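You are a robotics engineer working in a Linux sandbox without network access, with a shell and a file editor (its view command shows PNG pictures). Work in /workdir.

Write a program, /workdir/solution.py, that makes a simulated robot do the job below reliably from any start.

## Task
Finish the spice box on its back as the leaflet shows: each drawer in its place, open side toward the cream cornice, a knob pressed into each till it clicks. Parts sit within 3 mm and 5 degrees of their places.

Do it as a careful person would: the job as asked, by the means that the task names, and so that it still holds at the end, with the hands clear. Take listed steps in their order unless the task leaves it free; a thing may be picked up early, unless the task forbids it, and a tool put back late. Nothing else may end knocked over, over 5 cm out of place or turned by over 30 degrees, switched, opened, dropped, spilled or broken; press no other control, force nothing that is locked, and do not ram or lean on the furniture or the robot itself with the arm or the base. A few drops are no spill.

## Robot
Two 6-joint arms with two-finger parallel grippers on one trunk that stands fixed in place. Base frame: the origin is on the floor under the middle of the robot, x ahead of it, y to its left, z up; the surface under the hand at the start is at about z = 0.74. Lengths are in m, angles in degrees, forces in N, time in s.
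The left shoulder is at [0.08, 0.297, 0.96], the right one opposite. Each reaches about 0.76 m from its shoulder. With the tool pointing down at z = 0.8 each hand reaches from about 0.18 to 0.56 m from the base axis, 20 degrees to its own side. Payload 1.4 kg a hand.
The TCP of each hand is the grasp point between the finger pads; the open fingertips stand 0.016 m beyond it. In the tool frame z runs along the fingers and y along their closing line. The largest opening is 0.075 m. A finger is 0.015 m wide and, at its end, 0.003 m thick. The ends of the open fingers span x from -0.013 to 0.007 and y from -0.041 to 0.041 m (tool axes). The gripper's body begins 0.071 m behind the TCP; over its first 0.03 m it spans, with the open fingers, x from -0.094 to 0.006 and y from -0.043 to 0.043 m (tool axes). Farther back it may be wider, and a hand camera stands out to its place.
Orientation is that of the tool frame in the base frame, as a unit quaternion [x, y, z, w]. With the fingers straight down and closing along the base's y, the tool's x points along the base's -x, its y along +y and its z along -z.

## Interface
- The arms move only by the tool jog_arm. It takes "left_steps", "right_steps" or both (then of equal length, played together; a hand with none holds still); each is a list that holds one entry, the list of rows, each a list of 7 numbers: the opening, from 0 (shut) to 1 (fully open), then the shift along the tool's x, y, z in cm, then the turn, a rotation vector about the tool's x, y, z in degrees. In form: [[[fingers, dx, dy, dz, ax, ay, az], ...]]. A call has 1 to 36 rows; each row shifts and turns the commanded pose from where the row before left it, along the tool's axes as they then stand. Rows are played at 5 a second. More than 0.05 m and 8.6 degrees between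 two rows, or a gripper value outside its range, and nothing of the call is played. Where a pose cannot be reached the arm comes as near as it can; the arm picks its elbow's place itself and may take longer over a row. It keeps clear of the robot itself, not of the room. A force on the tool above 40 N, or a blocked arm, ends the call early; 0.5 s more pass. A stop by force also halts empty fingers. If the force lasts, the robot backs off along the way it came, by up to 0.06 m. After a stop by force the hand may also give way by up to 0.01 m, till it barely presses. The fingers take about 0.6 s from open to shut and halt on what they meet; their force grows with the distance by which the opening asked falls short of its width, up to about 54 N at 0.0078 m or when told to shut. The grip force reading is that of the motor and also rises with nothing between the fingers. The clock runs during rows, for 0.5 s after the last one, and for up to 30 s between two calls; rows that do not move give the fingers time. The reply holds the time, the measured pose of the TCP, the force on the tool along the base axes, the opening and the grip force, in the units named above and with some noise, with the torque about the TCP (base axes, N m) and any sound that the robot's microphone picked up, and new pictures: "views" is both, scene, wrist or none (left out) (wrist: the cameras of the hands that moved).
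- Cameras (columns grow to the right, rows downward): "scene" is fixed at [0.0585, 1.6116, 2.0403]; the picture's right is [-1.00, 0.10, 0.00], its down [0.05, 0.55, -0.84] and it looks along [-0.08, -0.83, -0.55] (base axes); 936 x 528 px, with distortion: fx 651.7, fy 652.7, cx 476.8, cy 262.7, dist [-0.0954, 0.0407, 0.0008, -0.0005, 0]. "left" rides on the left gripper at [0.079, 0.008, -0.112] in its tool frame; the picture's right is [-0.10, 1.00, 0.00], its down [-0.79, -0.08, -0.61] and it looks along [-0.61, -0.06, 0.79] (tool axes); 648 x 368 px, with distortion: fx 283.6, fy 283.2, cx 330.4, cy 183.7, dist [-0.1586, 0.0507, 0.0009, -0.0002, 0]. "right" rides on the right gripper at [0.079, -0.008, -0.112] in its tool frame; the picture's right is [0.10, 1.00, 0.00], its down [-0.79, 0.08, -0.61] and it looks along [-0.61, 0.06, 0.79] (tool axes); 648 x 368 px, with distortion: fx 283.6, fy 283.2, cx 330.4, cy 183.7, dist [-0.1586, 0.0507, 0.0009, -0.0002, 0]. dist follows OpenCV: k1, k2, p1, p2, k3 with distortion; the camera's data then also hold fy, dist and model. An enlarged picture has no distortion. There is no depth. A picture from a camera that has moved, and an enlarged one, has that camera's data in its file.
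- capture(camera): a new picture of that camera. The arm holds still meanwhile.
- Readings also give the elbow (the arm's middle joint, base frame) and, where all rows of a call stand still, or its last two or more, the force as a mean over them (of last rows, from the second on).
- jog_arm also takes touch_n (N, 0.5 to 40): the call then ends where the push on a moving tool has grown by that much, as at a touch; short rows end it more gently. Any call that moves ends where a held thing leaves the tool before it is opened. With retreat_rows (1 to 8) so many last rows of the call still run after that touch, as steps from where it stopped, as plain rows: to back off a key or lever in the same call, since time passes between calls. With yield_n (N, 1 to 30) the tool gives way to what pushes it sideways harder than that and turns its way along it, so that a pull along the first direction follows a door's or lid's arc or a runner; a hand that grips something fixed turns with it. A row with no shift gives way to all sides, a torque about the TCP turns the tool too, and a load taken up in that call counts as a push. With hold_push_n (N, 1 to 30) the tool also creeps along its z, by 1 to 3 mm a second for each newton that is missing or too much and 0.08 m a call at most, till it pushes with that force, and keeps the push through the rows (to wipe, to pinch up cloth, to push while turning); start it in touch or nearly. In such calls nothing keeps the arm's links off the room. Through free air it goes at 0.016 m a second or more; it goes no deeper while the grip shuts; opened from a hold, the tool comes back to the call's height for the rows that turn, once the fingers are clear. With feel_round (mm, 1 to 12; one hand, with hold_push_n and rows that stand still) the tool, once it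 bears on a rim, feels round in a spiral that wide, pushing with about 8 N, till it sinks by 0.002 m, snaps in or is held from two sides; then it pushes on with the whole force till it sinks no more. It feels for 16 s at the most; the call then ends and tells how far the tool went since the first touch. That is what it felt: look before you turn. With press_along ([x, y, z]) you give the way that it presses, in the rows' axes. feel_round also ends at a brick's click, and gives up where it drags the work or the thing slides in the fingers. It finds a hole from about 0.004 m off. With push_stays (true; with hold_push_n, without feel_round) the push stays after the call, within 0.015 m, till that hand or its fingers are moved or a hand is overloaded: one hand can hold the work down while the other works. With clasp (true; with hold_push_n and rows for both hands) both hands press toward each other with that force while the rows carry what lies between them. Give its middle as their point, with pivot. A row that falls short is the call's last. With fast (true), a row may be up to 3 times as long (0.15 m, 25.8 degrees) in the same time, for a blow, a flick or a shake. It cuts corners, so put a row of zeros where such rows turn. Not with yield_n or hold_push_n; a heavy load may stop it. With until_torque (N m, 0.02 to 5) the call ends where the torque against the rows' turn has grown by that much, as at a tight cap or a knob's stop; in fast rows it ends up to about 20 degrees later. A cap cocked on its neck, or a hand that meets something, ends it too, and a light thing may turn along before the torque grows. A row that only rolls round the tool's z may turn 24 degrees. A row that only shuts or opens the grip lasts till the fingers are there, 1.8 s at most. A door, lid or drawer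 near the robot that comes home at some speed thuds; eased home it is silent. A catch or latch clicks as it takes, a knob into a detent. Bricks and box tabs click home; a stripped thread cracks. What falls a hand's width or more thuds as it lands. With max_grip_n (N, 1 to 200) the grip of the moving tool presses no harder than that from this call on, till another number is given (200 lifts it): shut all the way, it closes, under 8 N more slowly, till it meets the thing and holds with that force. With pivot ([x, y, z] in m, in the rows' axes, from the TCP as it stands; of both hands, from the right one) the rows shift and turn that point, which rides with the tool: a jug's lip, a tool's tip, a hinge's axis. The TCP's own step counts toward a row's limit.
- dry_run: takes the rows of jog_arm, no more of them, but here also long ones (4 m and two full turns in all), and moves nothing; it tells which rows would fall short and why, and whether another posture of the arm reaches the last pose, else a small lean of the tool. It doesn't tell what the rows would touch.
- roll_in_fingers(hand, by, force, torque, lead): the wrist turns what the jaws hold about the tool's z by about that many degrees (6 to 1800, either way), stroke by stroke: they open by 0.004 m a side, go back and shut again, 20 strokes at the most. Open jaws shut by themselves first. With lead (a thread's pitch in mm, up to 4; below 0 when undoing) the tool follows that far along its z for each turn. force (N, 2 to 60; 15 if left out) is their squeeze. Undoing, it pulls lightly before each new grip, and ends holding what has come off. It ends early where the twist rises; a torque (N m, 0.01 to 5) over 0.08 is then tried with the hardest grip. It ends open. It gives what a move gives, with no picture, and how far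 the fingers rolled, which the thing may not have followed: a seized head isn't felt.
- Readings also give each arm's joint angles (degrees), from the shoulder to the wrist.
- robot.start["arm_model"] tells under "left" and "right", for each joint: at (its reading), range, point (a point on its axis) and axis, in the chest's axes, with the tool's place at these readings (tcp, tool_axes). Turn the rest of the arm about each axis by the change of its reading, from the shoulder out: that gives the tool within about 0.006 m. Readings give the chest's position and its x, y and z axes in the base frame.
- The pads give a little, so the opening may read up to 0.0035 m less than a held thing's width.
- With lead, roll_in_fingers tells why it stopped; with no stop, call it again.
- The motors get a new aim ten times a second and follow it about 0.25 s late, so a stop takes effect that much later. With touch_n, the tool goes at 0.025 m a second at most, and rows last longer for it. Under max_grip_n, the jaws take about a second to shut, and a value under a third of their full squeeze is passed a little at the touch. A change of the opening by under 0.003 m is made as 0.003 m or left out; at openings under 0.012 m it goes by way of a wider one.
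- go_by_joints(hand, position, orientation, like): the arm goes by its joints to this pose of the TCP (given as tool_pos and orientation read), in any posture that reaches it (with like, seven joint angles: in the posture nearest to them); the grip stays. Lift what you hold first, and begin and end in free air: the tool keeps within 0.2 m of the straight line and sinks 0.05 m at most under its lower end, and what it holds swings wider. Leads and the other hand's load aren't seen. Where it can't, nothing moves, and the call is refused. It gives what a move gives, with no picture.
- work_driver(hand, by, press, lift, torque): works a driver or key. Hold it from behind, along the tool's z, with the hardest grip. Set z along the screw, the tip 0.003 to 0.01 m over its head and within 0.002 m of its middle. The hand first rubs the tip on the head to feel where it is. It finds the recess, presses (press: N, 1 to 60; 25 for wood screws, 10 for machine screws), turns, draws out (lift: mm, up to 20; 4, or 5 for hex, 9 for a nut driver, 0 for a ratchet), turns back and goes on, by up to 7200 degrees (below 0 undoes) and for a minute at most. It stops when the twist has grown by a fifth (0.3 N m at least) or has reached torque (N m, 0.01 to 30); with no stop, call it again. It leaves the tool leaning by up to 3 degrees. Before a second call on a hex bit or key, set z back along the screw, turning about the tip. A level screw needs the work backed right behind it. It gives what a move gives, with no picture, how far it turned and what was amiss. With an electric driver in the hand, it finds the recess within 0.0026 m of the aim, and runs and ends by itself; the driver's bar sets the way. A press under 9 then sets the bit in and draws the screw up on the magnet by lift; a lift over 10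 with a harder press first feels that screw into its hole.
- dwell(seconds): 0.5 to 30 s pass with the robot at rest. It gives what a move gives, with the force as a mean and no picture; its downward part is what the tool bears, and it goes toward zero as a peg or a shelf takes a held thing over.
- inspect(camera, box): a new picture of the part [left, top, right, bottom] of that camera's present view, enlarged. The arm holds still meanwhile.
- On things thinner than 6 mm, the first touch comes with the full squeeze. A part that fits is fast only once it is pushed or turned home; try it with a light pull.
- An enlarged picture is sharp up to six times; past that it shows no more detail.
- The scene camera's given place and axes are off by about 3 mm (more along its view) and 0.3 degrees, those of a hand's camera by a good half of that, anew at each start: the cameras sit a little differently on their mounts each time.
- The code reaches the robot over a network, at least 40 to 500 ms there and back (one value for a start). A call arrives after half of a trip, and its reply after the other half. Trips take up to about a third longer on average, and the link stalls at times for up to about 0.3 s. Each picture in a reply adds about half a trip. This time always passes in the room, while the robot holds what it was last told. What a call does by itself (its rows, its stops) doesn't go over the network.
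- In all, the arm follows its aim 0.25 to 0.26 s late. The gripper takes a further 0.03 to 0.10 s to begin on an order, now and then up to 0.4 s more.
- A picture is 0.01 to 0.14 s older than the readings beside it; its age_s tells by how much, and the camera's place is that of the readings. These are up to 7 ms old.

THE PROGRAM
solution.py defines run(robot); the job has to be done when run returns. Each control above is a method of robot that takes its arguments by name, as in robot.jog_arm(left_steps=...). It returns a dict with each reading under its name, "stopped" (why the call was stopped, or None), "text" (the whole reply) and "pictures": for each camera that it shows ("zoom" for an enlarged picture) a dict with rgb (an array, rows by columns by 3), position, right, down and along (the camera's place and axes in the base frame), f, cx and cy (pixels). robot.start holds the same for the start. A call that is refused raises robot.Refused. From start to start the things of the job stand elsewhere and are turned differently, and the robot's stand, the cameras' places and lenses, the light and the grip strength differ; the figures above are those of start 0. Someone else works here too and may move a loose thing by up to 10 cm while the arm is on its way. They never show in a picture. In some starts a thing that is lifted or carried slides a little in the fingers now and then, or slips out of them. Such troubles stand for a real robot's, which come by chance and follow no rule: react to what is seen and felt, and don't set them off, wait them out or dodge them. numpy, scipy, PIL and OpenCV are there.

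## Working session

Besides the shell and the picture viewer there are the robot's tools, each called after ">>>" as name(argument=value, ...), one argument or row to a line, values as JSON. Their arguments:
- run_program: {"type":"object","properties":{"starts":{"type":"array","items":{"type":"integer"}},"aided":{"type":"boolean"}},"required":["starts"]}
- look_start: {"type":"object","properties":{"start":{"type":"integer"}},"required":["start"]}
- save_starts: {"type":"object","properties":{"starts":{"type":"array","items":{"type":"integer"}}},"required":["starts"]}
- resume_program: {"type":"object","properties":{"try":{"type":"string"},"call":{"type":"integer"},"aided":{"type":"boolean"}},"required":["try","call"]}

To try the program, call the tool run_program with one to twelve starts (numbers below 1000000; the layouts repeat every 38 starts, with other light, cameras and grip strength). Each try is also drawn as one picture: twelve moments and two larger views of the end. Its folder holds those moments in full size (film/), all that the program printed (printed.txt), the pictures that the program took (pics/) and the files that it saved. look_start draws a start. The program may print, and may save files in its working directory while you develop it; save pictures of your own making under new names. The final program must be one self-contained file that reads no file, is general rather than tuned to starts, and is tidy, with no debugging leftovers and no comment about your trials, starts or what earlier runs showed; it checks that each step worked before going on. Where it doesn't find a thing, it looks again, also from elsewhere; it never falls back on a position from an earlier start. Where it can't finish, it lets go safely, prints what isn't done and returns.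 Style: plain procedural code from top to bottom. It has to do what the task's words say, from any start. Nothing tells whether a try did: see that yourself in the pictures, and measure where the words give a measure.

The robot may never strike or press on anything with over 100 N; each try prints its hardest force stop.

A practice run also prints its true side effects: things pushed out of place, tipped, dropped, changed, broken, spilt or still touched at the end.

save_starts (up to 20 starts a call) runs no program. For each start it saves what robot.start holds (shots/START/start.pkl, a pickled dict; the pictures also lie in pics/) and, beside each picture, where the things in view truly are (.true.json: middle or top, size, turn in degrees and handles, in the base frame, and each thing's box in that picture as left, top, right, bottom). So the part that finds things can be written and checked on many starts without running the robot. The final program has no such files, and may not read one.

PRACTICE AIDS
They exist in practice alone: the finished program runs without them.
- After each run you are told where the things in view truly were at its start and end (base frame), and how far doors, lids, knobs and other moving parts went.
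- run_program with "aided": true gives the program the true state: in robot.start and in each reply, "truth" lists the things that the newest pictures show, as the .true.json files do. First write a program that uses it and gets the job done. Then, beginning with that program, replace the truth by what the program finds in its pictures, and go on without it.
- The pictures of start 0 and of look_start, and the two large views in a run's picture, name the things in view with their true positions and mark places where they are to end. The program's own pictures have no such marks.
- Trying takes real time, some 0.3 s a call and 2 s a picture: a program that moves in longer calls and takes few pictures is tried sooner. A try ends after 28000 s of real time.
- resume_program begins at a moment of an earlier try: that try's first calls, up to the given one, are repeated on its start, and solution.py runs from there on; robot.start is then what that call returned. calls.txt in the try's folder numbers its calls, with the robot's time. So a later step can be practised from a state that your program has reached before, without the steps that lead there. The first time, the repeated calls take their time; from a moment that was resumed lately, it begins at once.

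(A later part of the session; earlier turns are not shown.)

```bash
cd /workdir; cat src/p4_plan.py; cat src/p6_run.py; cat src/dbg.py
```

```text
# ---------------------------------------------------------------- choosing an arm, a grasp and a way

def pointing(heading, tilt, side=0.0):
    """A tool that points down, leaning by a tilt toward a heading; all in degrees."""
    return turn("z", np.multiply(heading, DEG)) @ turn("y", np.pi - np.multiply(tilt, DEG)) @ turn("x", side * DEG)


def is_upright(frame):
    return bool(frame[2, 2] > 0.7)


def drawer_grasps(drawer):
    """Grasps on the front plate, or on the foot of a drawer that has fallen on its front.

    A grasp has the tool's pose in the thing's frame, the width held, the opening before it and a cost.
    """
    grasps, ends = [], [np.eye(4)] + [UPSIDE_DOWN] * bool(drawer.pose[2, 2] < -0.7)
    tilts = (-52, -40, -28, -14, 0, 12, 24, 36, 48, 60)
    tilts += () if is_upright(drawer.pose) else (-120, -105, -90, -75, 75, 90, 105, 120)
    for end, heading, tilt in itertools.product(ends, (0, 90, 180, 270), tilts):
        on_walls = heading % 180 == 0
        width, depth = 2 * drawer.shape.plate[1, int(on_walls)], (10 if on_walls else 7) * MM
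        cost = 0.15 * (width > 50 * MM) + 0.25 * (min(abs(tilt), 60) / 50) ** 2 + 0.15 * (tilt < -20)
        if on_walls or end is ends[0]:
            grasps.append(SimpleNamespace(pose=end @ shift(-depth * UP) @ pointing(heading, tilt) @ shift(-PAD),
                                          width=width, opening=min(width + 14 * MM, FULL_OPENING),
                                          square=end is ends[0], cost=cost))
    return grasps


def square_grasps(frame):
    """Grasps on a lying knob's head that are square to its axis. Only those can put it into a hole."""
    level, grasps = inverse(frame) @ levelled(frame), []
    for heading, tilt, roll, high in itertools.product((0, 180), range(-36, 52, 6), (0, -14, 14), (0, 2.5 * MM)):
        tool = turn("z", roll * DEG) @ level @ pointing(heading, tilt) @ shift(-PAD - high * UP)
        grasps += [SimpleNamespace(pose=tool, width=21 * MM, opening=opening * MM, square=True,
                                   cost=0.1 * (roll != 0) + 0.15 * (high > 0) + 0.15 * (opening < 30))
                   for opening in (34, 27)]
    return grasps


def rough_grasps(job, frame, count):
    """Grasps from any side that serve to lay a knob down somewhere else."""
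    level = inverse(frame) @ levelled(frame)
    heading, tilt, side, high, aside = job.random.uniform((0, -42, -34, -1, -4), (360, 62, 34, 5, 4), (count, 5)).T
    across = abs(np.sin(heading * DEG))
    tools = (level @ shift(np.outer(across, (7 * MM, 0, 0))) @ pointing(heading, tilt, side)
             @ shift(np.c_[aside, 0 * high, -high] * MM - PAD))
    costs = 0.4 + 0.2 * across + (side / 36) ** 2 + np.maximum(high, 0) ** 2 * (1 + across) / 30 + (aside / 7) ** 2
    return [SimpleNamespace(pose=tool, width=21 * MM, opening=(27 + 5 * wide) * MM, square=False, cost=cost)
            for tool, wide, cost in zip(tools, np.round(3 * across), costs)]


def strain(job, arm, tools, opening, lift):
    """What it costs to work at each pose and to lift from it; infinite where that cannot be done."""
    joints, slack = joints_for(arm, tools)
    able = np.nonzero((slack > 2.5 * DEG) & (abs(joints[:, 0]) < 85 * DEG) & (joints[:, 1] > -45 * DEG))[0]
    tips, rest = hand_points(opening)
    able = able[headroom(job.heights[0], tools[able], tips) > 0]
    able = able[headroom(job.heights[2], tools[able], rest) > MM]
    joints, slack, places = joints[able], slack[able], tools[able]
    room = beam_room(arm, joints, np.vstack([tips, rest]))
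    for height in {min(lift, 22 * MM), lift}:
        above = raised(arm, places, height, tips)
        postures, spare = joints_for(arm, above)
        slack, near = np.minimum(slack, spare + 2 * DEG), room < 60 * MM
        room[near] = np.minimum(beam_room(arm, postures[near], np.vstack([tips, rest])), room[near])
        room[near] *= headroom(job.heights[2], above[near], rest) > MM
    cost = np.full(len(tools), np.inf)
    cost[able] = (0.3 * np.clip(1 - slack / (15 * DEG), 0, 1) ** 2
                  + 1.4 * (headroom(job.heights[2], places, tips) < 0.3 * MM)
                  + 1.4 * (headroom(job.heights[6], places, rest) < 2 * MM)
                  + 0.2 * (headroom(job.heights[6], places, tips) < 0)
                  + 0.3 * np.clip(1 - headroom(job.heights[12], places, rest) / (12 * MM), 0, 1)
                  + 0.8 * np.clip(1 - room / (22 * MM), 0, 1)
                  + np.interp(joints[:, 2] / DEG, (28, 42, 65), (1.6, 0.14, 0))
                  + 0.05 * (joints[:, 4] ** 2 + 0.3 * joints[:, 5] ** 2))
    cost[able[(slack < 2.5 * DEG) | (room < 5 * MM)]] = np.inf
    return cost


def strains(job, holds, frames, lift):
    """The strain of each hold (an arm and a grasp) on a thing at each of its poses."""
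    table = np.empty((len(holds), len(frames)))
    for arm, opening in itertools.product(job.arms, {grasp.opening for _, grasp in holds}):
        rows = [k for k, hold in enumerate(holds) if hold[0] is arm and hold[1].opening == opening]
        if rows:
            tools = frames @ np.array([holds[k][1].pose for k in rows])[:, None]
            table[rows] = strain(job, arm, tools.reshape(-1, 4, 4), opening, lift).reshape(len(rows), -1)
    return table


def cell_pose(drawer):
    return shift(np.r_[CELLS[drawer.name], 0] * MM)


def goals_for(job, thing):
    """The poses at which the hand lets go of a thing for good, what each costs, and the drawer that it is about."""
    if thing.shape is not KNOB:
        return shift(np.array([16, 20, 25, 30])[:, None] * MM * UP) @ cell_pose(thing), [0, 0.05, 0.3, 0.6], [thing] * 4
    spins = shift(KNOB_SEAT * UP) @ turn("z", np.arange(0, 360, 12) * DEG)
    bare = [drawer for drawer in job.drawers if drawer.done and drawer.knob is None for _ in spins]
    return (np.array([shift(drawer.pose[:3, 3]) @ spins[k % len(spins)] for k, drawer in enumerate(bare)]),
            [0.25 * (drawer.shape is WIDE) for drawer in bare], bare)


def resting_places(job, shape, frame):
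    """Poses on free spots of the board at which to set down a thing that now has a pose, and what each costs."""
    spots = carried(job.board, lattice((-0.15, -0.36, BOARD), (0.1, 0.36, BOARD), 0.028))
    radius = 28 * MM if shape is KNOB else length(shape.plate[1]) + 2 * MM if is_upright(frame) else 48 * MM
    disc = np.vstack([circle(np.zeros(3), r, 20)[:, :3] for r in np.arange(radius, 0, -10 * MM)])
    spots = spots[headroom(job.heights[6], shift(spots), disc) > -MM]
    costs = 0.15 * (headroom(job.heights[12], shift(spots), disc * 1.3) < -MM)
    for hunch in job.hunches[:6]:
        costs += 2 * (length((spots - hunch[:3, 3])[:, :2]) < radius + 25 * MM)
    order = np.argsort(7 * costs + job.random.uniform(0, 0.9, len(spots)) + 2 * abs(spots[:, 1]))[:45]
    spots, headings = np.repeat(spots[order], 15, 0), np.tile(np.arange(15) * 24 * DEG, len(order))
    if shape is KNOB:
        return lying_knob(job, spots, headings), np.repeat(costs[order], 15)
    seats, axis = [shift(-DRAWER_FOOT)], abs(frame[2, :2]).argmax()
    ups = [] if is_upright(frame) else [np.sign(frame[2, axis]) * np.eye(3)[axis]] if frame[2, 2] > -0.7 else \
        [(1, 0, 0), (-1, 0, 0)]
    for up in ups:
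        level = twist(np.r_[np.cross(up, UP) * np.pi / 2, 0, 0, 0]) @ shift(-shape.middle)
        seats.append(shift(-carried(level, shape.solids[0])[:, 2].min() * UP) @ level)
    frames = np.concatenate([shift(spots) @ turn("z", headings) @ seat for seat in seats])
    return frames, np.tile(np.repeat(costs[order], 15), len(seats))


def plan_move(job, thing):
    """The first move of the cheapest way to a thing's place: at once, or set down and grasped anew on the way.

    A drawer whose open side is in doubt is set down with the likeliest side toward the robot, to be looked at.
    """
    if thing.shape is KNOB:
        if abs(thing.pose[2, 2]) > 0.85:
            return None
        thing.pose = thing.pose @ turn("z", np.arctan2(thing.pose[2, 1], thing.pose[2, 0]))
        grasps = square_grasps(thing.pose) + rough_grasps(job, thing.pose, 30000)
        if not 0.1 < thing.pose[2, 2] < 0.4:
            grasps += square_grasps(lying_knob(job, np.zeros(3), 0))
    else:
        grasps = drawer_grasps(thing)
    map_room(job, without=thing)
    holds = list(itertools.product(job.arms, grasps))
    own = np.array([1 + grasp.cost for _, grasp in holds])
    goals, goal_costs, drawers = goals_for(job, thing)
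    taking = strains(job, holds, thing.pose[None], 40 * MM)[:, 0]
    for arm, tool in thing.failed:
        misses = untwist(inverse(tool) @ thing.pose @ np.array([grasp.pose for _, grasp in holds]))
        taking += 0.6 * np.array([a is arm for a, _ in holds]) * (length(misses[:, :3]) < 20 * DEG)
    kept = np.nonzero(np.isfinite(taking) | [grasp.square for _, grasp in holds])[0]
    holds, own, taking = [holds[k] for k in kept], own[kept], taking[kept]
    giving = np.full((len(holds), len(goals)), np.inf)
    able = [k for k, (_, grasp) in enumerate(holds) if grasp.square
            and (thing.shape is not KNOB or grasp.pose[2, 2] < -0.1)]
    giving[able] = strains(job, [holds[k] for k in able], goals, (35 if thing.shape is KNOB else 72) * MM) + goal_costs
    if thing.shape is KNOB:
        eyes = np.array([(grasp.pose @ arm.mount)[:3, 3] for arm, grasp in holds])
        peg_hidden = np.interp(np.arccos(unit(eyes)[:, 2]) / DEG, (15, 17, 44, 46), (2.5, 0.7, 0.7, 0))
        giving += (peg_hidden + np.clip(1 - eyes[:, 2] / (28 * MM), 0, 3) ** 2 / 8)[:, None]
    best = (own + taking + giving.min(1)).argmin()
    cost, end = (own + taking + giving.min(1))[best], giving[best].argmin()
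    unsure = thing.shape is not KNOB and not side_known(thing)
    move = SimpleNamespace(hold=holds[best], target=goals[end], drawer=drawers[end], cost=np.inf if unsure else cost)
    if move.cost > 2.3:
        useful = np.union1d(*(np.argsort(costs)[:min(np.isfinite(costs).sum(), 70)]
                              for costs in (own + taking, own + giving.min(1))))
        useful = useful if thing.shape is KNOB else np.arange(len(holds))
        places, place_costs = resting_places(job, thing.shape, thing.pose)
        resting = strains(job, [holds[k] for k in useful], places, 50 * MM) + place_costs
        onward = giving.min(1)[useful]
        for _ in range(2):
            remaining = (resting + (own[useful] + onward)[:, None]).min(0, initial=np.inf)
            onward = np.minimum(onward, (resting + remaining).min(1, initial=np.inf))
        ways = resting + (2 * places[:, 0, 0] + 2 if unsure else remaining) + (own + taking)[useful, None]
        if ways.min(initial=np.inf) < move.cost:
            best, end = np.unravel_index(ways.argmin(), ways.shape)
            move = SimpleNamespace(hold=holds[useful[best]], target=places[end], drawer=None, cost=ways.min())
    map_room(job)
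    return move if np.isfinite(move.cost) else None


def any_way(job, count):
    """Tools that lean by up to 60 degrees and are turned any way."""
    heading, lean, spin = job.random.uniform(0, (2 * np.pi, 1.1, 2 * np.pi), (count, 3)).T
    return turn("z", heading) @ turn("y", np.pi - lean ** 0.5) @ turn("z", spin)


def plan_nudge(job, thing):
    """An arm and the poses between which its shut fingers push a thing to where it is easier to grasp."""
    centre, tools, options = middle(thing), any_way(job, 2500), []
    skin = carried(thing.pose, thing.shape.skin) - centre
    floor = centre[2] + skin[:, 2].min()
    height = 0.6 * (centre[2] - floor) + 7 * MM * (thing.shape is KNOB and thing.pose[2, 2] < -0.85)
    ways = circle(np.zeros(3), 1, 16)[:, :3]
    backs = centre * (1, 1, 0) + (floor + height) * UP + ways * ((skin @ ways.T).min(0)[:, None] - 9 * MM)
    starts = [[strain(job, arm, shift(back) @ tools @ shift(-FINGERTIP), 0, 30 * MM) for arm in job.arms]
              for back in backs]
    map_room(job, without=thing)
    for way, back, costs in zip(ways, backs, starts):
        path = centre + np.outer((15, 30, 45), way * MM)
        now, then = carried(inverse(job.board), np.array([centre, path[-1]]))[:, :2]
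        inward = abs(then) < np.maximum(abs(now), (0.18 if now[0] < 0 else 0.12, 0.38)) + 2 * MM
        if not inward.all() or headroom(job.heights[2], shift(path), skin * (0.5, 0.5, 1)).min() < -4 * MM:
            continue
        ease = sum(np.isfinite(strain(job, arm, shift(path[-1]) @ tools[:800] @ shift(-PAD), opening, 30 * MM)).sum()
                   * share for arm in job.arms for opening, share in ((0, 0.2), (34 * MM, 1)))
        for arm, cost in zip(job.arms, costs):
            able = np.argsort(cost)[:min(np.isfinite(cost).sum(), 150)]
            poses = shift(back + np.outer((0, 25, 50), way * MM))[:, None] @ tools[able] @ shift(-FINGERTIP)
            cost = cost[able] + sum(strain(job, arm, later, 0, 30 * MM) for later in poses[1:])
            cost += 0.5 * abs(tools[able, :3, 1] @ way) - np.log(1 + ease) + job.random.uniform(0, 0.4)
            options += [(cost.min(), arm, poses[::2, cost.argmin()])] if np.isfinite(cost).any() else []
    map_room(job)
    return min(options, key=lambda option: option[0])[1:] if options else None


def do_all(job, things):
    """Place some things, the farthest first; come back to those that fail."""
    for _ in range(3):
        left = [thing for thing in things if not thing.done]
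        while left:
            left.sort(key=lambda thing: np.inf if thing.pose is None else -thing.pose[0, 3] * (thing.shape is KNOB))
            thing = left.pop(0)
            thing.done = bring_home(job, thing)
            log("RESULT", thing.name, thing.done, DBG.t)  #dbg
            dump(job, f"d{DBG.calls}")  #dbg


def run(robot):
    robot = Counted(robot)  #dbg
    job = get_ready(robot)
    if job is None:
        print("Nothing is done: the spice box was not found.")
        return
    dump(job, "ready")  #dbg
    job.shots = []  #dbg
    do_all(job, job.drawers)
    do_all(job, job.knobs[:sum(drawer.done for drawer in job.drawers)])
    park(job, job.active)
    for drawer in job.drawers:
        if not drawer.done or drawer.knob is None:
            print(f"Not done: the {drawer.name} drawer", "has no knob." if drawer.done else "is not in its place.")
    import resource; print(DBG.calls, DBG.t, resource.getrusage(0).ru_maxrss // 1000, "MB", round(time.process_time()), "s cpu")  #dbg
import pickle, os, time
np.set_printoptions(precision=2, suppress=True, linewidth=200)
DBG = SimpleNamespace(file=None, n=0, calls=0, truth={}, shots=[], t=0, trails=[], verbose=False)
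def log(*a):
    if DBG.file is None: DBG.file = open('log.txt', 'w')
    print(f'[{DBG.calls}]', *a, file=DBG.file, flush=True)
def trace(job, arm, reply):
    DBG.t = reply['time']
    tail = [l for l in reply['text'].split('\n') if not l.startswith(('time', 'left_', 'right_', 'chest', 'left joints allow', 'right joints allow', 'stops so far'))]
    if reply['stopped'] or any(tail): log('   !', arm.name, reply['stopped'], ' | '.join(tail)[:400])
class Counted:
    def __init__(s, r): s.r = r; s.Refused = r.Refused; s.start = r.start
    def __getattr__(s, k):
        def f(**a):
            DBG.calls += 1
            out = getattr(s.r, k)(**a)
            if out.get('truth'): DBG.truth = out['truth']
            return out
        return f
def keep(job, shot):
    d = {k: v for k, v in vars(shot).items() if k not in ('arm', 'tone')}
    d.update(hand=shot.arm.name, truth=DBG.truth, call=DBG.calls, opening=shot.arm.opening)
    d['rgb'] = cv2.imencode('.png', d['rgb'])[1]; d['free'] = cv2.imencode('.png', d['free'])[1]
    shot.id = DBG.calls
    os.makedirs('s', exist_ok=True); pickle.dump(d, open(f's/{DBG.calls:04d}.pkl', 'wb'))
class Pk(pickle.Pickler):
    def persistent_id(s, o):
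        for n in ('NARROW', 'WIDE', 'KNOB'):
            if o is globals().get(n): return n
        if isinstance(o, Counted): return 'robot'
        if isinstance(o, np.ndarray) and o.ndim == 3 and o.dtype == np.float32 and o.size > 500000: return 'tone'
class Un(pickle.Unpickler):
    def persistent_load(s, n): return globals().get(n) if n.isupper() else None
def dump(job, name):
    shots = job.shots
    if name != 'ready': job.shots = []
    with open(name + '.pkl', 'wb') as f: Pk(f).dump((job, DBG.calls))
    pickle.dump(DBG.trails, open('trails.pkl', 'wb'))
    job.shots = shots; log('DUMP', name)
def undump(path):
    job, DBG.calls = Un(open(path, 'rb')).load()
    for s in job.shots: s.tone = cv2.GaussianBlur(np.sqrt(s.rgb.astype(np.float32) / 255), (0, 0), 0.7 * s.grain)
    return job
```

```bash
cd /workdir; sed -n 1,400p src/p5_work.py
```

```text
# ---------------------------------------------------------------- looking for things

def table_points(centre=None, radius=1.0):
    """Points over the table and the box at which a loose thing may lie."""
    points = lattice((*AREA[0] + 0.02, BOARD + 0.01), (*AREA[1] - 0.03, BOARD + 0.01), 0.02)
    points = points[(abs(points[:, 0] - 0.01) > 0.1) | (abs(points[:, 1]) > 0.135)]
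    points = np.vstack([points, lattice((-0.05, -0.1, 0.01), (0.05, 0.1, 0.01), 0.02)])
    return points if centre is None else points[length(points[:, :2] - centre[:2]) < radius]


def look_over(job, points):
    """Fresh pictures of some points, from both arms as need be."""
    job.shots, wanted = [], np.full(len(points), 2)
    arms = sorted(job.arms, key=lambda arm: length(points.mean(0) - arm.root[:3, 3]))
    for arm in arms:
        mine = (arm is arms[1]) | (length(points - arm.root[:3, 3]) < length(points - arms[1].root[:3, 3]) + 0.1)
        if (wanted[mine] > 0).mean() > 0.05 if mine.any() else False:
            use(job, arm)
            wanted[mine] = survey(job, arm, points[mine], wanted[mine])
    return job.shots


def lose(job, thing):
    log("  LOST", thing.name)  #dbg
    if thing.pose is not None:
        thing.last_seen, thing.pose = middle(thing), None
    map_room(job)


def bounds(points, margin):
    return corners(grown(np.array([points.min(0), points.max(0)]), margin))


def surroundings(thing, margin):
    return bounds(carried(thing.pose, np.vstack(thing.shape.solids)), margin)


def fit_near(shape, frame, shot, resting=True):
    """The better of a shape's fits in one picture: from a pose, and from where the edges draw that pose."""
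    key = keyed(frame[:3, 3], [shot])[0] if shape is KNOB and resting else shot
    matches = []
    for start in (frame, slid(shape, frame, key, 9 * MM, resting)):
        eye = carried(inverse(start), shot.pose[:3, 3])
        if shape is KNOB:
            end_on = not resting and unit(eye)[2] > 0.7
            matches.append(fit_knob(start, [shot], [key], 0.03 if end_on else 6, (3, 3, 1.5) if resting else 2))
        elif resting:
            start = fit(shape.front, start, [shot], loose_in(start, (0.02, 0.02, 5), (4, 4, 0.3)), (12, 8, 6)).pose
            matches.append(fit(shape.outline, start, [shot], loose(1.5, 2), (5, 4, 3, 2, 2)))
        else:
            seat, give = inverse(shot.tool) @ start, 1 if len(shape.outline(eye)) > len(shape.front(eye)) else 0.05
            start = fit(shape.outline, start, [shot], loose_in(seat, (0.1, 5 * give, 0.1), (4, 1, 4)), (12, 8, 6)).pose
            matches.append(fit(shape.outline, start, [shot], loose(1.5 * give, 2), (5, 4, 3, 2, 2)))
    return matches[int(worth(matches[1]) > 1.1 * worth(matches[0]))]


def see_again(job, arm, thing, margin=10 * MM):
    """Measure a loose thing in an enlarged picture. Gives the picture, or None if the thing is not there."""
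    shot = photograph(job, arm, surroundings(thing, margin))
    eye = shot.pose[:3, 3]
    for other in job.drawers:
        if other.pose is not None and not other.done and length(middle(other) - eye) < length(middle(thing) - eye):
            paint(shot.free, shot, carried(other.pose, other.shape.solids[0]), 0)
    match = fit_near(thing.shape, thing.pose, shot)
    if thing.shape is KNOB and match.share < 0.7:
        match = max(match, knob_at(job, thing.pose[:3, 3], [shot], margin + 6 * MM), key=lambda match: match.share)
    log("  see", thing.name, f"zoom {shot.zoom:.1f} hits {match.hits} share {match.share:.2f}", untwist(inverse(thing.pose) @ match.pose) / np.r_[[DEG] * 3, [MM] * 3], match.pose[:3, 3] / MM)  #dbg
    if match.share < (0.58 if thing.shape is KNOB else 0.45) or match.hits < 25:
        lose(job, thing)
        return None
    thing.pose = (laid_flat(match, shot) if thing.shape is KNOB else match).pose
    if thing.shape is KNOB: log("   lean", np.arccos(match.pose[2, 2]) // DEG, np.arccos(thing.pose[2, 2]) // DEG)  #dbg
    return shot


def face(job, thing, arms):
    """Bring the camera of one of some arms to where it shows a thing whole. Tells whether one can."""
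    points, options = surroundings(thing, 3 * MM), []
    points = points[points[:, 2] > middle(thing)[2]]
    for arm in arms:
        postures = viewpoints(job, arm, middle(thing), 0.16, 0.34)
        eyes = camera_at(arm, postures)[:, None, :3, 3]
        shown = (sighted_from(arm, postures, points) & unblocked(job, points, eyes, thing)).mean(1)
        gain = 3 * shown + unit(eyes[:, 0] - middle(thing))[:, 2] - 2 * length(eyes[:, 0] - middle(thing))
        options += [(gain.max() + 0.4 * (arm is job.active), arm, postures[gain.argmax()])] if len(gain) else []
    if options:
        _, arm, posture = max(options, key=lambda option: option[0])
        use(job, arm)
        travel(job, arm, posture)
    return bool(options)


def look_closer(job, thing, margin):
    """Measure a loose thing from a place that shows it whole. Tells whether it is there."""
    if not face(job, thing, job.arms):
        lose(job, thing)
        return False
    return see_again(job, job.active, thing, margin) is not None


def follow_hunches(job, knob):
    """Look closer at the places where a lost knob may lie, till one of them shows it."""
    for _ in range(5):
        if knob.pose is not None or not job.hunches or overdue(job):
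            break
        knob.pose = job.hunches.pop(0)
        map_room(job)
        if not (is_new(job, knob.pose, knob) and look_closer(job, knob, 14 * MM) and is_new(job, knob.pose, knob)):
            knob.pose = None


def search(job, thing):
    """Look for a lost thing around where it was, then all over the table. Tells whether it is found."""
    near = np.zeros((0, 3)) if thing.last_seen is None else table_points(thing.last_seen, 0.15)
    job.knobs.sort(key=lambda knob: knob is not thing)
    for points in (near, table_points()):
        if len(points) and thing.pose is None and not overdue(job):
            job.surveyed = False
            map_room(job)
            shots = look_over(job, points)
            job.surveyed = True
            map_room(job)
            if shots:
                (find_knobs if thing.shape is KNOB else find_drawers)(job, shots)
        if thing.shape is KNOB:
            follow_hunches(job, thing)
    thing.last_seen = None
    map_room(job)
    return thing.pose is not None


def study_sides(job, drawer):
    """Look at a drawer from more sides till it is plain which one is open. Tells whether it is still there."""
    for _ in range(4):
        if side_known(drawer) and (beliefs(drawer)[0] > 0.15 or drawer.pose[2, 0] < -0.7):
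            break
        grids, options = side_grids(drawer.shape, drawer.pose)[:, 1::18, 1::11].reshape(len(drawer.votes), -1, 3), []
        normals, interest = (drawer.pose @ drawer.shape.sides)[:, :3, 0], np.minimum(np.exp(4 * beliefs(drawer)), 1)
        for arm in job.arms:
            postures = viewpoints(job, arm, middle(drawer), 0.15, 0.33, 15 * MM)
            cameras = camera_at(arm, postures)
            eyes, gain = cameras[:, None, :3, 3], 0
            for grid, normal, weight in zip(grids, normals, interest):
                shown = in_view(arm.lens, pixels(arm.lens, carried(inverse(cameras), grid)))
                facing = np.clip(unit(eyes[:, 0] - grid.mean(0)) @ normal / 0.55, 0, 1)
                gain = gain + (shown & unblocked(job, grid, eyes, drawer)).all(1) * facing ** 2 * weight
            gain = gain * job.random.uniform(0.85, 1, len(gain)) * (1 if arm is job.active else 0.7)
            options += [(gain.max(), arm, postures[gain.argmax()])] if gain.max(initial=0) > 0.12 else []
        if not options:
            break
        _, arm, posture = max(options, key=lambda option: option[0])
        use(job, arm)
        travel(job, arm, posture)
        shot = see_again(job, arm, drawer)
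        if shot is None:
            return False
        judge_sides(job, drawer, [shot])
    return True


def check_others(job, thing):
    """Make sure of the other loose drawers that are lost or were missed in a picture, lest a hand run into one."""
    for drawer in job.drawers:
        if drawer is not thing and not drawer.done and drawer.alarms < 2 and (drawer.missed or drawer.pose is None):
            drawer.alarms += 1
            if drawer.pose is None or not look_closer(job, drawer, 14 * MM):
                search(job, drawer)
        drawer.missed = False


# ---------------------------------------------------------------- taking and setting down

def over(job, arm, tool, least, room=12 * MM):
    """A posture above a pose, high enough for the hand and its load to travel to."""
    tips, rest = moving_parts(arm)
    joints, slack = joints_for(arm, raised(arm, tool, least + np.arange(0, 90, 8) * MM, tips))
    joints = joints[:max(np.cumprod(slack > 0.5 * DEG).sum(), 1)]
    return joints[np.minimum(free_room(job, arm, joints, np.vstack([tips, rest])), room).argmax()]


def glide(job, arm, goal, pace=0.25, push=None):
    """Move the tool along a straight line."""
    start = tool_now(arm)
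    motion = untwist(inverse(start) @ goal)
    shares = np.linspace(0, 1, int(length(motion[3:]) / (20 * MM)) + 2)[1:]
    return follow(job, arm, joints_for(arm, start @ twist(shares[:, None] * motion))[0], pace, push)


def rise(job, arm, least):
    """Lift the hand into free air, out from beneath the beam first."""
    start = tool_now(arm)
    above, top = raised(arm, start, 22 * MM, moving_parts(arm)[0]), tool_at(arm, over(job, arm, start, least))
    if length((above - start)[:2, 3]) > 2 * MM:
        glide(job, arm, above)
    glide(job, arm, top)


def set_fingers(job, arm, opening):
    play(job, arm, arm.joints, grip=opening / FULL_OPENING, still=3)


def gripping(arm, grasp):
    return -5 * MM < arm.opening - grasp.width < (3 * MM if grasp.square else 13 * MM)


def take(job, arm, thing, grasp):
    """Pick a thing up. Gives the hold: the thing, the grasp and the thing's seat in the tool's frame; or None."""
    arm.grip, planned = 1.0, thing.pose
    posture = over(job, arm, planned @ grasp.pose, 35 * MM)
    hidden = in_the_open(arm, carried(planned, thing.shape.skin), camera_at(arm, posture)[:3, 3]).mean() < 0.7
    for aside in (hidden, True)[:1 + (thing.shape is KNOB)]:
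        thing.pose = planned
        map_room(job)
        if not (aside and face(job, thing, [arm])):
            travel(job, arm, posture)
        shot = see_again(job, arm, thing)
        if shot is not None:
            break
    else:
        return None
    if thing.shape is KNOB:
        thing.pose = spun_like(thing.pose, planned)
    else:
        known, whole = side_known(thing), photograph(job, arm)
        judge_sides(job, thing, [shot])
        watch(job, [whole])
        if known and not side_known(thing) or any(other.missed for other in job.drawers if other is not thing):
            return None
    change = untwist(inverse(planned) @ thing.pose)
    moved, tool = max(length(change[3:]) / (5 * MM), length(change[:3]) / (8 * DEG)), thing.pose @ grasp.pose
    map_room(job, without=thing)
    before, now = strain(job, arm, np.array([planned @ grasp.pose, tool]), grasp.opening, 40 * MM)
    map_room(job)
    if moved > 2.5 or moved > 1 and now > before + 0.7:
        return None
    set_fingers(job, arm, grasp.opening)
    if aside:
        travel(job, arm, over(job, arm, tool, 35 * MM))
    above = raised(arm, tool, 22 * MM, hand_points(grasp.opening)[0])
    arrived = (glide(job, arm, above) and settle(job, arm, above, PAD, 2 * MM, 2 * DEG, tries=4) < 4
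               and glide(job, arm, shift(MM * UP) @ tool, 0.15)
               and settle(job, arm, tool, PAD, MM, 1.5 * DEG, tries=6) < 3)
    if arrived:
        set_fingers(job, arm, 0)
    log("  take", arrived, arm.opening / MM, untwist(inverse(tool) @ tool_now(arm)) / np.r_[[DEG] * 3, [MM] * 3])  #dbg
    if not arrived or not gripping(arm, grasp):
        thing.failed.append((arm, tool))
        set_fingers(job, arm, grasp.opening)
        rise(job, arm, 35 * MM)
        return None
    seat = inverse(tool_now(arm)) @ thing.pose
    if grasp.square or thing.shape is not KNOB:
        seat = twist(untwist(seat @ grasp.pose) * (0, 1, 0, 1, 0, 1)) @ inverse(grasp.pose)
    arm.halted, arm.load, thing.pose = middle(thing), carried(seat, thing.shape.skin), None
    map_room(job)
    rise(job, arm, 35 * MM)
    return SimpleNamespace(thing=thing, grasp=grasp, seat=seat)


def spun_like(frame, other):
    """A knob's frame, spun about its axis to agree with another frame."""
    relative = inverse(frame) @ other
    return frame @ turn("z", np.arctan2(relative[1, 0] - relative[0, 1], relative[0, 0] + relative[1, 1]))


def let_go(job, arm, opening):
    set_fingers(job, arm, opening)
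    arm.load = np.zeros((0, 3))


def see_held(job, arm, hold, also=()):
    """Measure anew how a thing sits in the fingers. Gives the picture, or None where that does not tell."""
    shape = hold.thing.shape
    points = carried(tool_now(arm) @ hold.seat, np.vstack(shape.solids))
    shot = photograph(job, arm, np.vstack([bounds(points, 6 * MM), *also]))
    matches = []
    for pivot in (0, 8, -8, 18, -18, 32, -32):
        start = shot.tool @ shift(PAD) @ turn("y", pivot * DEG) @ shift(-PAD) @ hold.seat
        match = fit_near(shape, start, shot, False)
        askew = untwist(inverse(shot.tool) @ match.pose @ inverse(hold.seat))
        oddness = 2 * length(askew[[0, 2]]) * (shape is not KNOB) + 0.4 * abs(askew[1])
        matches.append((worth(match) * (1 - oddness), match))
        if pivot == 0 and match.share > 0.68 and abs(askew[1]) < 4 * DEG:
            break
    _, match = max(matches, key=lambda match: match[0])
    log("  held", hold.thing.name, f"zoom {shot.zoom:.1f} hits {match.hits} share {match.share:.2f} of {len(matches)}", untwist(inverse(shot.tool @ hold.seat) @ match.pose) / np.r_[[DEG] * 3, [MM] * 3])  #dbg
    if match.share < 0.45 or match.hits < 20:
        return None
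    seat = inverse(shot.tool) @ match.pose
    hold.seat = spun_like(seat, hold.seat) if shape is KNOB else seat
    arm.load = carried(hold.seat, shape.skin)
    return shot


def set_down(job, arm, hold, target):
    """Stand or lay a held thing on the board. Where it meets something on the way, that spot is shunned."""
    thing, grasp = hold.thing, hold.grasp
    travel(job, arm, over(job, arm, target @ inverse(hold.seat), 25 * MM))
    if gripping(arm, grasp) and (grasp.square or thing.shape is not KNOB):
        see_held(job, arm, hold)
    if not gripping(arm, grasp):
        return False
    tool, centre = target @ inverse(hold.seat), hold.seat[:3, 3]
    tool = shift((BOARD - carried(tool, arm.load)[:, 2].min()) * UP) @ tool
    glide(job, arm, shift(5 * MM * UP) @ tool)
    for tries in (0, 3):
        settle(job, arm, shift(4 * MM * UP) @ tool, centre, 2.5 * MM, 1.5 * DEG, tries=tries)
        if carried(tool_now(arm), centre)[2] - carried(tool, centre)[2] > (13 - tries) * MM:
            job.hunches.insert(0, lying_knob(job, carried(target, thing.shape.middle), 0))
            return False
    dip(job, arm, centre, carried(tool, centre)[2] - MM)
    if not gripping(arm, grasp):
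        return False
    place = carried(tool_now(arm) @ hold.seat, thing.shape.middle) - carried(target, thing.shape.middle)
    thing.pose = shift(place * (1, 1, 0)) @ target
    let_go(job, arm, grasp.opening)
    map_room(job)
    rise(job, arm, 35 * MM)
    set_fingers(job, arm, FULL_OPENING)
    see_again(job, arm, thing, 20 * MM)
    return True


def put_away(job, arm, hold):
    """Empty the hand after a mishap: set down what it still holds, or note where it lost it."""
    for _ in range(3):
        rise(job, arm, 25 * MM)
        places, costs = resting_places(job, hold.thing.shape, tool_now(arm) @ hold.seat)
        if arm.opening < 4 * MM or len(places) == 0:
            break
        hold.grasp = SimpleNamespace(**{**vars(hold.grasp), "width": arm.opening})
        tools = places @ inverse(hold.seat)
        costs += np.minimum(strain(job, arm, tools, hold.grasp.opening, 40 * MM),
                            10 - 10 * np.minimum(joints_for(arm, tools)[1], 0.1))
        if set_down(job, arm, hold, places[costs.argmin()]):
            return
    let_go(job, arm, FULL_OPENING)
    hold.thing.last_seen = arm.halted
    rise(job, arm, 70 * MM)


def nudge(job, thing):
    """Push a thing that no grasp can take. Tells whether a way to do so was found."""
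    push = plan_nudge(job, thing)
    if push is None:
        return False
    arm, (start, end) = push
    log("NUDGE", thing.name, arm.name, carried(start, FINGERTIP) / MM, carried(end, FINGERTIP) / MM, start[:3, 2])  #dbg
    use(job, arm)
    set_fingers(job, arm, 0)
    travel(job, arm, over(job, arm, start, 25 * MM))
    glide(job, arm, shift(2 * MM * UP) @ start)
    if settle(job, arm, start, FINGERTIP, 2 * MM, 3 * DEG, tries=4) < 2:
        glide(job, arm, end, 0.15)
        thing.pose = shift(0.8 * (end - start)[:3, 3]) @ thing.pose
    rise(job, arm, 35 * MM)
    set_fingers(job, arm, FULL_OPENING)
    map_room(job)
    look_closer(job, thing, 25 * MM)
    return True


def shoulder_step(arm, joints, tip, height):
    """The posture in which the shoulder alone has brought a point of the tool to a height."""
    step = np.eye(6)[1]
    now, then = carried(tool_at(arm, np.array([joints, joints + step * DEG])), tip)[:, 2]
    return joints + step * DEG * (height - now) / (then - now)


def dip(job, arm, tip, height):
    """Lower a point of the tool by the shoulder alone, whose arc no other joint's sticking can bend."""
    aim = arm.aim.copy()
    aim[1] = shoulder_step(arm, arm.joints, tip, height)[1] + trail(arm, arm.joints, 1)[1]
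    return play(job, arm, aim, pace=0.08)


def poise(job, arm, entry, tip, gap, within, lean, tries):
    """Settle a little above a pose, on the shoulder's arc through it."""
    above = tool_at(arm, shoulder_step(arm, joints_for(arm, entry)[0], tip, carried(entry, tip)[2] + gap))
    miss, askew = carried(above, tip) - carried(tool_now(arm), tip), untwist(inverse(above) @ tool_now(arm))[:3]
    if length(miss) > 7 * MM or miss[2] > 0.75 * gap or length(askew) > 2 * lean:
        glide(job, arm, shift(2 * MM * UP) @ above)
    return settle(job, arm, entry, tip, within, lean, gap, tries)


# ---------------------------------------------------------------- the drawers

def hide_load(shot):
    for offset in np.eye(3)[:len(shot.arm.load)] * 2 * MM:
        paint(shot.free, shot, carried(shot.tool, np.vstack([shot.arm.load + offset, shot.arm.load - offset])), 0)
    return shot


def box_seen(job, arm):
    """Look at the box past the hand's load. Gives the shift from true places to those that the arm goes by, or None."""
    shot = hide_load(photograph(job, arm))
    if not anchor(job, shot, BOX, 70):
        return None
```

```bash
cd /workdir; sed -n 401,760p src/p5_work.py
```

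```text
    watch(job, [shot])
    return camera_at(arm, shot.joints, shot.way) @ shot.seat @ inverse(shot.pose)


def follow_box(job, arm):
    """Look at the whole box, to find it again if it has been moved."""
    marks = lattice((-0.14, -0.2, 0), (0.14, 0.2, 0), 0.04)
    postures = viewpoints(job, arm, np.zeros(3), 0.27, 0.38)
    if len(postures) == 0:
        return
    merit = sighted_from(arm, postures, marks, 0.5).mean(1) - 0.1 * abs(postures - arm.joints).max(1)
    travel(job, arm, postures[merit.argmax()])
    shot = hide_load(photograph(job, arm))
    believed = shot.pose
    if find_box(shot, BOX, turn("z", np.arange(-30, 31, 6) * DEG) @ believed) is not None:
        change = twist(untwist(shot.pose @ inverse(believed)) * (0, 0, 1, 1, 1, 0))
        if length(carried(change, marks) - marks).max() > 5 * MM:
            move_box(job, change)


def hover(job, arm, tool, least):
    """Go above a pose at the box and look at it. Gives the shift from true places to those that the arm goes by."""
    for again in (False, True):
        if again:
            follow_box(job, arm)
        travel(job, arm, over(job, arm, tool, least, 6 * MM))
        drift = box_seen(job, arm)
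        if drift is not None:
            return drift
    return np.eye(4)


def leaning(toe, way, aside, height, tilt):
    """A drawer's pose over its cell, leaning toward a lower corner that stands aside; in mm and degrees."""
    lean = twist(np.r_[np.cross(UP, way) * tilt * DEG, 0, 0, 0])
    return shift(toe * (1, 1, 0) + (aside * way + height * UP) * MM) @ lean @ shift(-toe)


def lower_drawer(job, arm, hold, cell, toe, way, end):
    """Push a dipped corner into the cell's, right the drawer and lower it while it follows. Gives its depth."""
    tip = carried(hold.seat, toe)
    push = bearing(arm, tip, 1.7 * way - UP)
    if carried(tool_now(arm), tip)[2] < cell[2, 3] - 2.5 * MM and play(job, arm, arm.aim + push, pace=0.1, still=2):
        for height in (-8, -18, -34, end):
            goal = cell @ leaning(toe, way, 0, height, 0)
            glide(job, arm, goal @ inverse(hold.seat), 0.12, push=push * (height > -20))
            miss = inverse(goal) @ tool_now(arm) @ hold.seat
            log("  lowered", way, height, untwist(miss)[:3] / DEG, (carried(miss, toe) - toe) / MM, arm.force)  #dbg
            if (length(carried(miss, toe) - toe) > 11 * MM or length(untwist(miss)[:3]) > 6 * DEG
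                    or not gripping(arm, hold.grasp)):
                break
    feet = np.c_[corners(hold.thing.shape.block[:, :2]), np.full(4, DRAWER_FOOT[2])]
    return -carried(inverse(cell) @ tool_now(arm) @ hold.seat, feet)[:, 2].max()


def insert_drawer(job, arm, hold, target):
    """Dip one corner of a held drawer into its cell, lower the drawer and let it go."""
    drawer, grasp, tried = hold.thing, hold.grasp, np.zeros(4)
    ways = np.array([(1, 1, 0), (1, -1, 0), (-1, 1, 0), (-1, -1, 0)])
    toes = drawer.shape.block[1] * ways + DRAWER_FOOT
    for _ in range(4):
        drift = hover(job, arm, shift(-DRAWER_FOOT) @ cell_pose(drawer) @ inverse(hold.seat), 14 * MM)
        if not gripping(arm, grasp):
            return False
        see_held(job, arm, hold)
        cell, hand = drift @ cell_pose(drawer), inverse(hold.seat)
        entries = cell @ np.array([leaning(toe, way, -3, 0, 6) for toe, way in zip(toes, ways)]) @ hand
        costs = strain(job, arm, entries, grasp.opening, 8 * MM) + tried + job.random.uniform(0, 0.1, 4)
        if np.isinf(costs.min()) or not -22 * MM < carried(hand, PAD)[2] < 2 * MM:
            log("  no entry", costs, carried(hand, PAD) / MM)  #dbg
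            return False
        best = costs.argmin()
        tip = carried(hold.seat, toes[best])
        tried[best] += 0.5
        glide(job, arm, shift(10 * MM * UP) @ entries[best])
        poise(job, arm, entries[best], tip, 6 * MM, 1.6 * MM, 1.2 * DEG, 4)
        if not gripping(arm, grasp):
            return False
        dip(job, arm, tip, cell[2, 3] - 7 * MM)
        log("  dipped", (carried(tool_now(arm), tip) - cell[:3, 3] - toes[best] * (1, 1, 0)) / MM)  #dbg
        end = max(target[2, 3], 3 * MM - carried(hand, FINGERTIP)[2]) + DRAWER_FOOT[2]
        depth = lower_drawer(job, arm, hold, cell, toes[best], ways[best], end / MM)
        if not gripping(arm, grasp):
            return False
        if depth > 9 * MM:
            let_go(job, arm, min(grasp.width + 8 * MM, FULL_OPENING))
            drawer.pose, drawer.last_seen = cell_pose(drawer), cell[:3, 3]
            map_room(job)
            rise(job, arm, 35 * MM)
            return True
        play(job, arm, arm.joints)
        glide(job, arm, shift(86 * MM * UP) @ cell @ hand)
    return False


def press(job, thing, top, forces):
    """Press on a point of a thing with shut fingers, harder and harder till it snaps. Tells whether a hand can."""
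    headings, tilts = lattice((0, 0), (345, 32), 8).T
    lower_edges = FINGERTIP + np.outer(np.minimum(tilts / 4, 4.5), (MM, 0, 0))
    tools = shift(top) @ pointing(headings, tilts) @ shift(-lower_edges)
    map_room(job, without=thing)
    costs = [strain(job, arm, shift(3 * MM * UP) @ tools, 0, 15 * MM) + 0.7 * length(tools[:, :2, 2])
             + 0.3 * (arm is not job.active) for arm in job.arms]
    map_room(job)
    choice, best = np.unravel_index(np.argmin(costs), np.shape(costs))
    arm, tool = job.arms[choice], tools[best]
    snaps = arm.snaps
    if np.isfinite(np.min(costs)):
        use(job, arm)
        set_fingers(job, arm, 0)
        tool = hover(job, arm, tool, 15 * MM) @ tool
        poise(job, arm, tool, FINGERTIP, 7 * MM, 1.3 * MM, 3 * DEG, 4)
        dip(job, arm, FINGERTIP, carried(tool, FINGERTIP)[2] - 2 * MM)
        touch = arm.aim
        for force in forces:
            pushing = touch + bearing(arm, FINGERTIP, -force * UP)
            slid_off = length((carried(tool_now(arm), FINGERTIP) - carried(tool, FINGERTIP))[:2]) > 7 * MM
            if arm.snaps > snaps or slid_off or not play(job, arm, pushing, pace=0.12, still=3):
                break
            log("  press", force, (carried(tool_now(arm), FINGERTIP) - carried(tool, FINGERTIP)) / MM, arm.force)  #dbg
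        play(job, arm, touch, pace=0.25)
        rise(job, arm, 30 * MM)
    return bool(np.isfinite(np.min(costs)))


def front_in_cell(job, arm, drawer):
    """How far a drawer's front stands out of its cell; None where the pictures from here do not show it there."""
    drift = box_seen(job, arm)
    if drift is None:
        return None
    cell, plate = drift @ cell_pose(drawer), drawer.shape.plate
    shot = photograph(job, arm, carried(cell, corners(plate * (1.2, 1.2, -3))))
    outline = np.vstack([dotted(rectangle(*plate, 0), 3 * MM), HOLE])
    matches = [fit(lambda eye: outline, shift(height * MM * UP) @ cell, [shot], loose(0.5, (0.5, 0.5, 2)), (4, 3, 2))
               for height in range(0, 61, 3)]
    match = max(matches, key=lambda match: match.hits - 300 * match.pose[2, 3])
    points = lattice(*plate * (0.8, 0.8, 0), 6 * MM)
    points = carried(match.pose, points[length(points) > 8 * MM])
    shades = np.log(sample(shot.tone, project(shot, points)).mean(-1) + 0.01)[visible(shot, points)]
    unlike = length(plate_tint(drawer.shape, match.pose, [shot]) - TINTS[drawer.name])
    log("  in cell", f"share {match.share:.2f} {match.hits} even {shades.std():.2f} unlike {unlike:.2f}", (inverse(cell) @ match.pose)[:3, 3] / MM)  #dbg
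    plain = match.share > 0.45 and len(shades) > 20 and unlike + 2 * shades.std() < 0.48
    return (inverse(cell) @ match.pose)[2, 3] if plain else None


def height_in_cell(job, drawer):
    """Look for a drawer in its cell: from here, from a better place, and once the box is found anew."""
    arm, front = job.active, carried(cell_pose(drawer), corners(drawer.shape.plate * (1, 1, 0)))
    set_fingers(job, arm, FULL_OPENING)
    drawer.pose = shift(30 * MM * UP) @ cell_pose(drawer)
    map_room(job)
    for look in range(0 if sighted_from(arm, arm.joints[None], front).all() else 1, 3):
        if look == 2:
            follow_box(job, job.active)
        if look == 0 or face(job, drawer, job.arms):
            height = front_in_cell(job, job.active, drawer)
            if height is not None:
                return height
    return None


def seat_drawer(job, drawer):
    """See that a drawer has slid home, and push it there if it sticks."""
    for presses in range(4):
        height = height_in_cell(job, drawer)
        if height is None:
            break
        home = height < (4.5 if presses else 2) * MM
        drawer.pose = shift(height * (not home) * UP) @ cell_pose(drawer)
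        map_room(job)
        if home:
            return True
        press(job, drawer, drawer.pose[:3, 3] - (12 * MM, 0, 0), (5, 9))
    drawer.pose = None
    map_room(job)
    return False


# ---------------------------------------------------------------- the knobs

def see_hole(shot, hole, shape):
    """A drawer's hole, moved across the view to where a picture shows its front beside the held knob."""
    dots = np.vstack([dotted(rectangle(*grown(shape.plate, 0.2 * MM), -0.3 * MM), 2 * MM),
                      circle(-0.4 * MM * UP, 4.2 * MM, 24)])
    ray, stiffness = unit(hole[:3, 3] - shot.pose[:3, 3]), loose((0.05, 0.05, 0.5), 1.5)
    stiffness[3:, 3:] += np.outer(ray, ray) / (0.1 * MM) ** 2
    match = fit(lambda eye: dots, hole, [hide_load(shot)], stiffness, (9, 6, 4, 3, 2))
    move = (match.pose - hole)[:3, 3]
    log("  hole", f"{match.share:.2f} {match.hits}", move / MM)  #dbg
    plain = shot.pose[2, 3] > 25 * MM and match.hits > 14 and match.share > 0.45 and length(move) < 3.5 * MM
    return shift(move * plain) @ hole


def insert_knob(job, arm, hold, target):
    """Set a held knob's peg into a drawer's hole and let it go. The pictures tell least along the view."""
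    grasp, mouth = hold.grasp, shift(-PEG_END - KNOB_SEAT * UP - target[:3, 3] * (1, 1, 0)) @ target
    hole = centre = shift(target[:3, 3] * (1, 1, 0))
    low = 48 * MM - (mouth @ inverse(hold.seat) @ arm.mount)[2, 3]
    for along, across in ((0, 0), (-1.8, 0), (1.8, 0), (0, 0), (0, -1.8), (0, 1.8), (-3.4, 0)):
        if across == 0 == along:
            hole = hover(job, arm, centre @ mouth @ inverse(hold.seat), max(low, 10 * MM)) @ centre
        for _ in range(2):
            if not gripping(arm, grasp):
                return False
            shot = see_held(job, arm, hold, [carried(hole, HOLE[:, :3] * 2)])
            hole = hole if shot is None else see_hole(shot, hole, NARROW if target[0, 3] > 0 else WIDE)
            sideways = unit(tool_now(arm)[:3, 1] * (1, 1, 0))
            aim = hole[:3, 3] + (along * np.cross(UP, sideways) + across * sideways) * MM
            entry, tip = shift(aim) @ mouth @ inverse(hold.seat), carried(hold.seat, PEG_END)
            if np.isinf(strain(job, arm, entry[None], 27 * MM, 6 * MM)[0]):
                log("  no entry")  #dbg
                return False
            poise(job, arm, entry, tip, 4 * MM, 0.7 * MM, 2 * DEG, 4)
        dip(job, arm, tip, hole[2, 3] - 9 * MM)
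        play(job, arm, arm.aim + bearing(arm, tip, -2.5 * UP), pace=0.15, still=2)
        depth = hole[2, 3] - carried(tool_now(arm), tip)[2]
        log("  peg", (along, across), (carried(tool_now(arm), tip) - hole[:3, 3]) / MM, arm.force)  #dbg
        play(job, arm, arm.joints, pace=0.25)
        if depth > 5.5 * MM and gripping(arm, grasp):
            let_go(job, arm, min(grasp.opening, 31 * MM))
            hold.thing.pose = target
            map_room(job)
            rise(job, arm, 25 * MM)
            return True
        glide(job, arm, shift(9 * MM * UP) @ entry)
    return False


def drawer_under(job, knob):
    """The drawer in whose hole a knob stands, if any."""
    for drawer in job.drawers:
        if drawer.done and drawer.knob is None and knob.pose[2, 2] > 0.87:
            miss = knob.pose[:3, 3] - drawer.pose[:3, 3]
            if length(miss[:2]) < 10 * MM and miss[2] < KNOB_SEAT + 10 * MM:
                return drawer
    return None


def stands_in(job, knob, drawer):
    """Whether a knob is seen in a drawer's hole: from here, from a better place, or once the box is found anew."""
    arm, seat = job.active, shift(KNOB_SEAT * UP) @ drawer.pose
    set_fingers(job, arm, FULL_OPENING)
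    for look in range(0 if sighted_from(arm, arm.joints[None], seat[None, :3, 3]).all() else 1, 3):
        if look == 2:
            follow_box(job, job.active)
        knob.pose = seat
        seen = look_closer(job, knob, 10 * MM) if look else see_again(job, arm, knob) is not None
        if seen and drawer_under(job, knob) is drawer:
            knob.pose = seat
            return True
    return False


def seat_knob(job, knob, drawer):
    """Press a knob that stands in its hole till it has snapped in, and see that it stays there."""
    for presses in range(6):
        if not stands_in(job, knob, drawer):
            break
        if sum(arm.snaps for arm in job.arms) > knob.snaps or presses == 5:
            drawer.knob = knob
        if drawer.knob is knob or not press(job, knob, knob.pose[:3, 3] + 8 * MM * UP, (16, 22, 28)):
            break
    map_room(job)
    return drawer.knob is knob


# ---------------------------------------------------------------- the job

def bring_home(job, thing):
    """Bring one thing to its place, by as many moves as it takes."""
    is_knob = thing.shape is KNOB
    for _ in range(9):
        if overdue(job) or thing.pose is None and not search(job, thing):
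            break
        check_others(job, thing)
        thing.snaps = sum(arm.snaps for arm in job.arms)
        if is_knob and drawer_under(job, thing) is not None:
            if seat_knob(job, thing, drawer_under(job, thing)):
                return True
            continue
        if not is_knob and not study_sides(job, thing):
            continue
        move = plan_move(job, thing)
        if move is None and look_closer(job, thing, 14 * MM):
            move = plan_move(job, thing)
        if move is None:
            if thing.pose is None or nudge(job, thing):
                continue
            break
        arm, grasp = move.hold
        log("MOVE", thing.name, arm.name, f"cost {move.cost:.2f}", "to", move.drawer and move.drawer.name, thing.pose[:3, 3] / MM, move.target[:3, 3] / MM, "tilt", np.arccos(-0.9999 * (thing.pose @ grasp.pose)[2, 2]) // DEG, np.arccos(-0.9999 * (move.target @ grasp.pose)[2, 2]) // DEG, grasp.square, DBG.t)  #dbg
        use(job, arm)
        hold = take(job, arm, thing, grasp)
        if hold is None:
            continue
        step = set_down if move.drawer is None else insert_knob if is_knob else insert_drawer
        if not step(job, arm, hold, move.target):
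            put_away(job, arm, hold)
        elif step is insert_knob and seat_knob(job, thing, move.drawer):
            return True
        if step is insert_drawer and (thing.pose is None or over_block(middle(thing), CARCASS)):
            if seat_drawer(job, thing):
                return True
    return False


def get_ready(robot):
    """Find the box, learn both arms' errors and find the loose things. Gives None if the box is not seen."""
    def thing(name, shape):
        return SimpleNamespace(name=name, shape=shape, pose=None, last_seen=None, done=False, knob=None, failed=[],
                               missed=False, alarms=0)

    job = SimpleNamespace(robot=robot, arms=[new_arm(name, robot.start) for name in SHOULDERS], shots=[],
                          drawers=[thing(name, NARROW if x > 0 else WIDE) for name, (x, _) in CELLS.items()],
                          knobs=[thing("knob", KNOB) for _ in CELLS], leaflet=shift((0.16, 0, TABLE)),
                          board=np.eye(4), surveyed=False, ready=False, hunches=[], random=np.random.default_rng(0))
    for arm in job.arms:
        arm.lens = develop(arm, robot.start["pictures"][arm.name])
        regain_aim(job, arm)
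    find_trunk(job)
    job.active, points = job.arms[1], table_points()
    wanted = np.full(len(points), 2)
    for arm, other in (job.arms, job.arms[::-1]):
        use(job, arm)
        if not meet_box(job, arm):
            return None
        if not other.sights:
            other.root = arm.root @ shift(other.shoulder - arm.shoulder)
        find_trunk(job)
        study_box(job, arm, 9)
        find_trunk(job)
        shots = [shot for shot in job.shots if shot.arm is arm]
        arm.board_tint = board_tint(shots)
        wanted -= sighted_from(arm, np.array([shot.joints for shot in shots]), points).sum(0)
        mine = (points[:, 1] * arm.shoulder[1] > 0) | bool(other.sights)
        wanted[mine] = survey(job, arm, points[mine], wanted[mine])
    find_trunk(job)
    find_leaflet(job, job.shots)
    find_drawers(job, job.shots)
    find_knobs(job, job.shots)
    job.surveyed = job.ready = True
    map_room(job)
    return job
```

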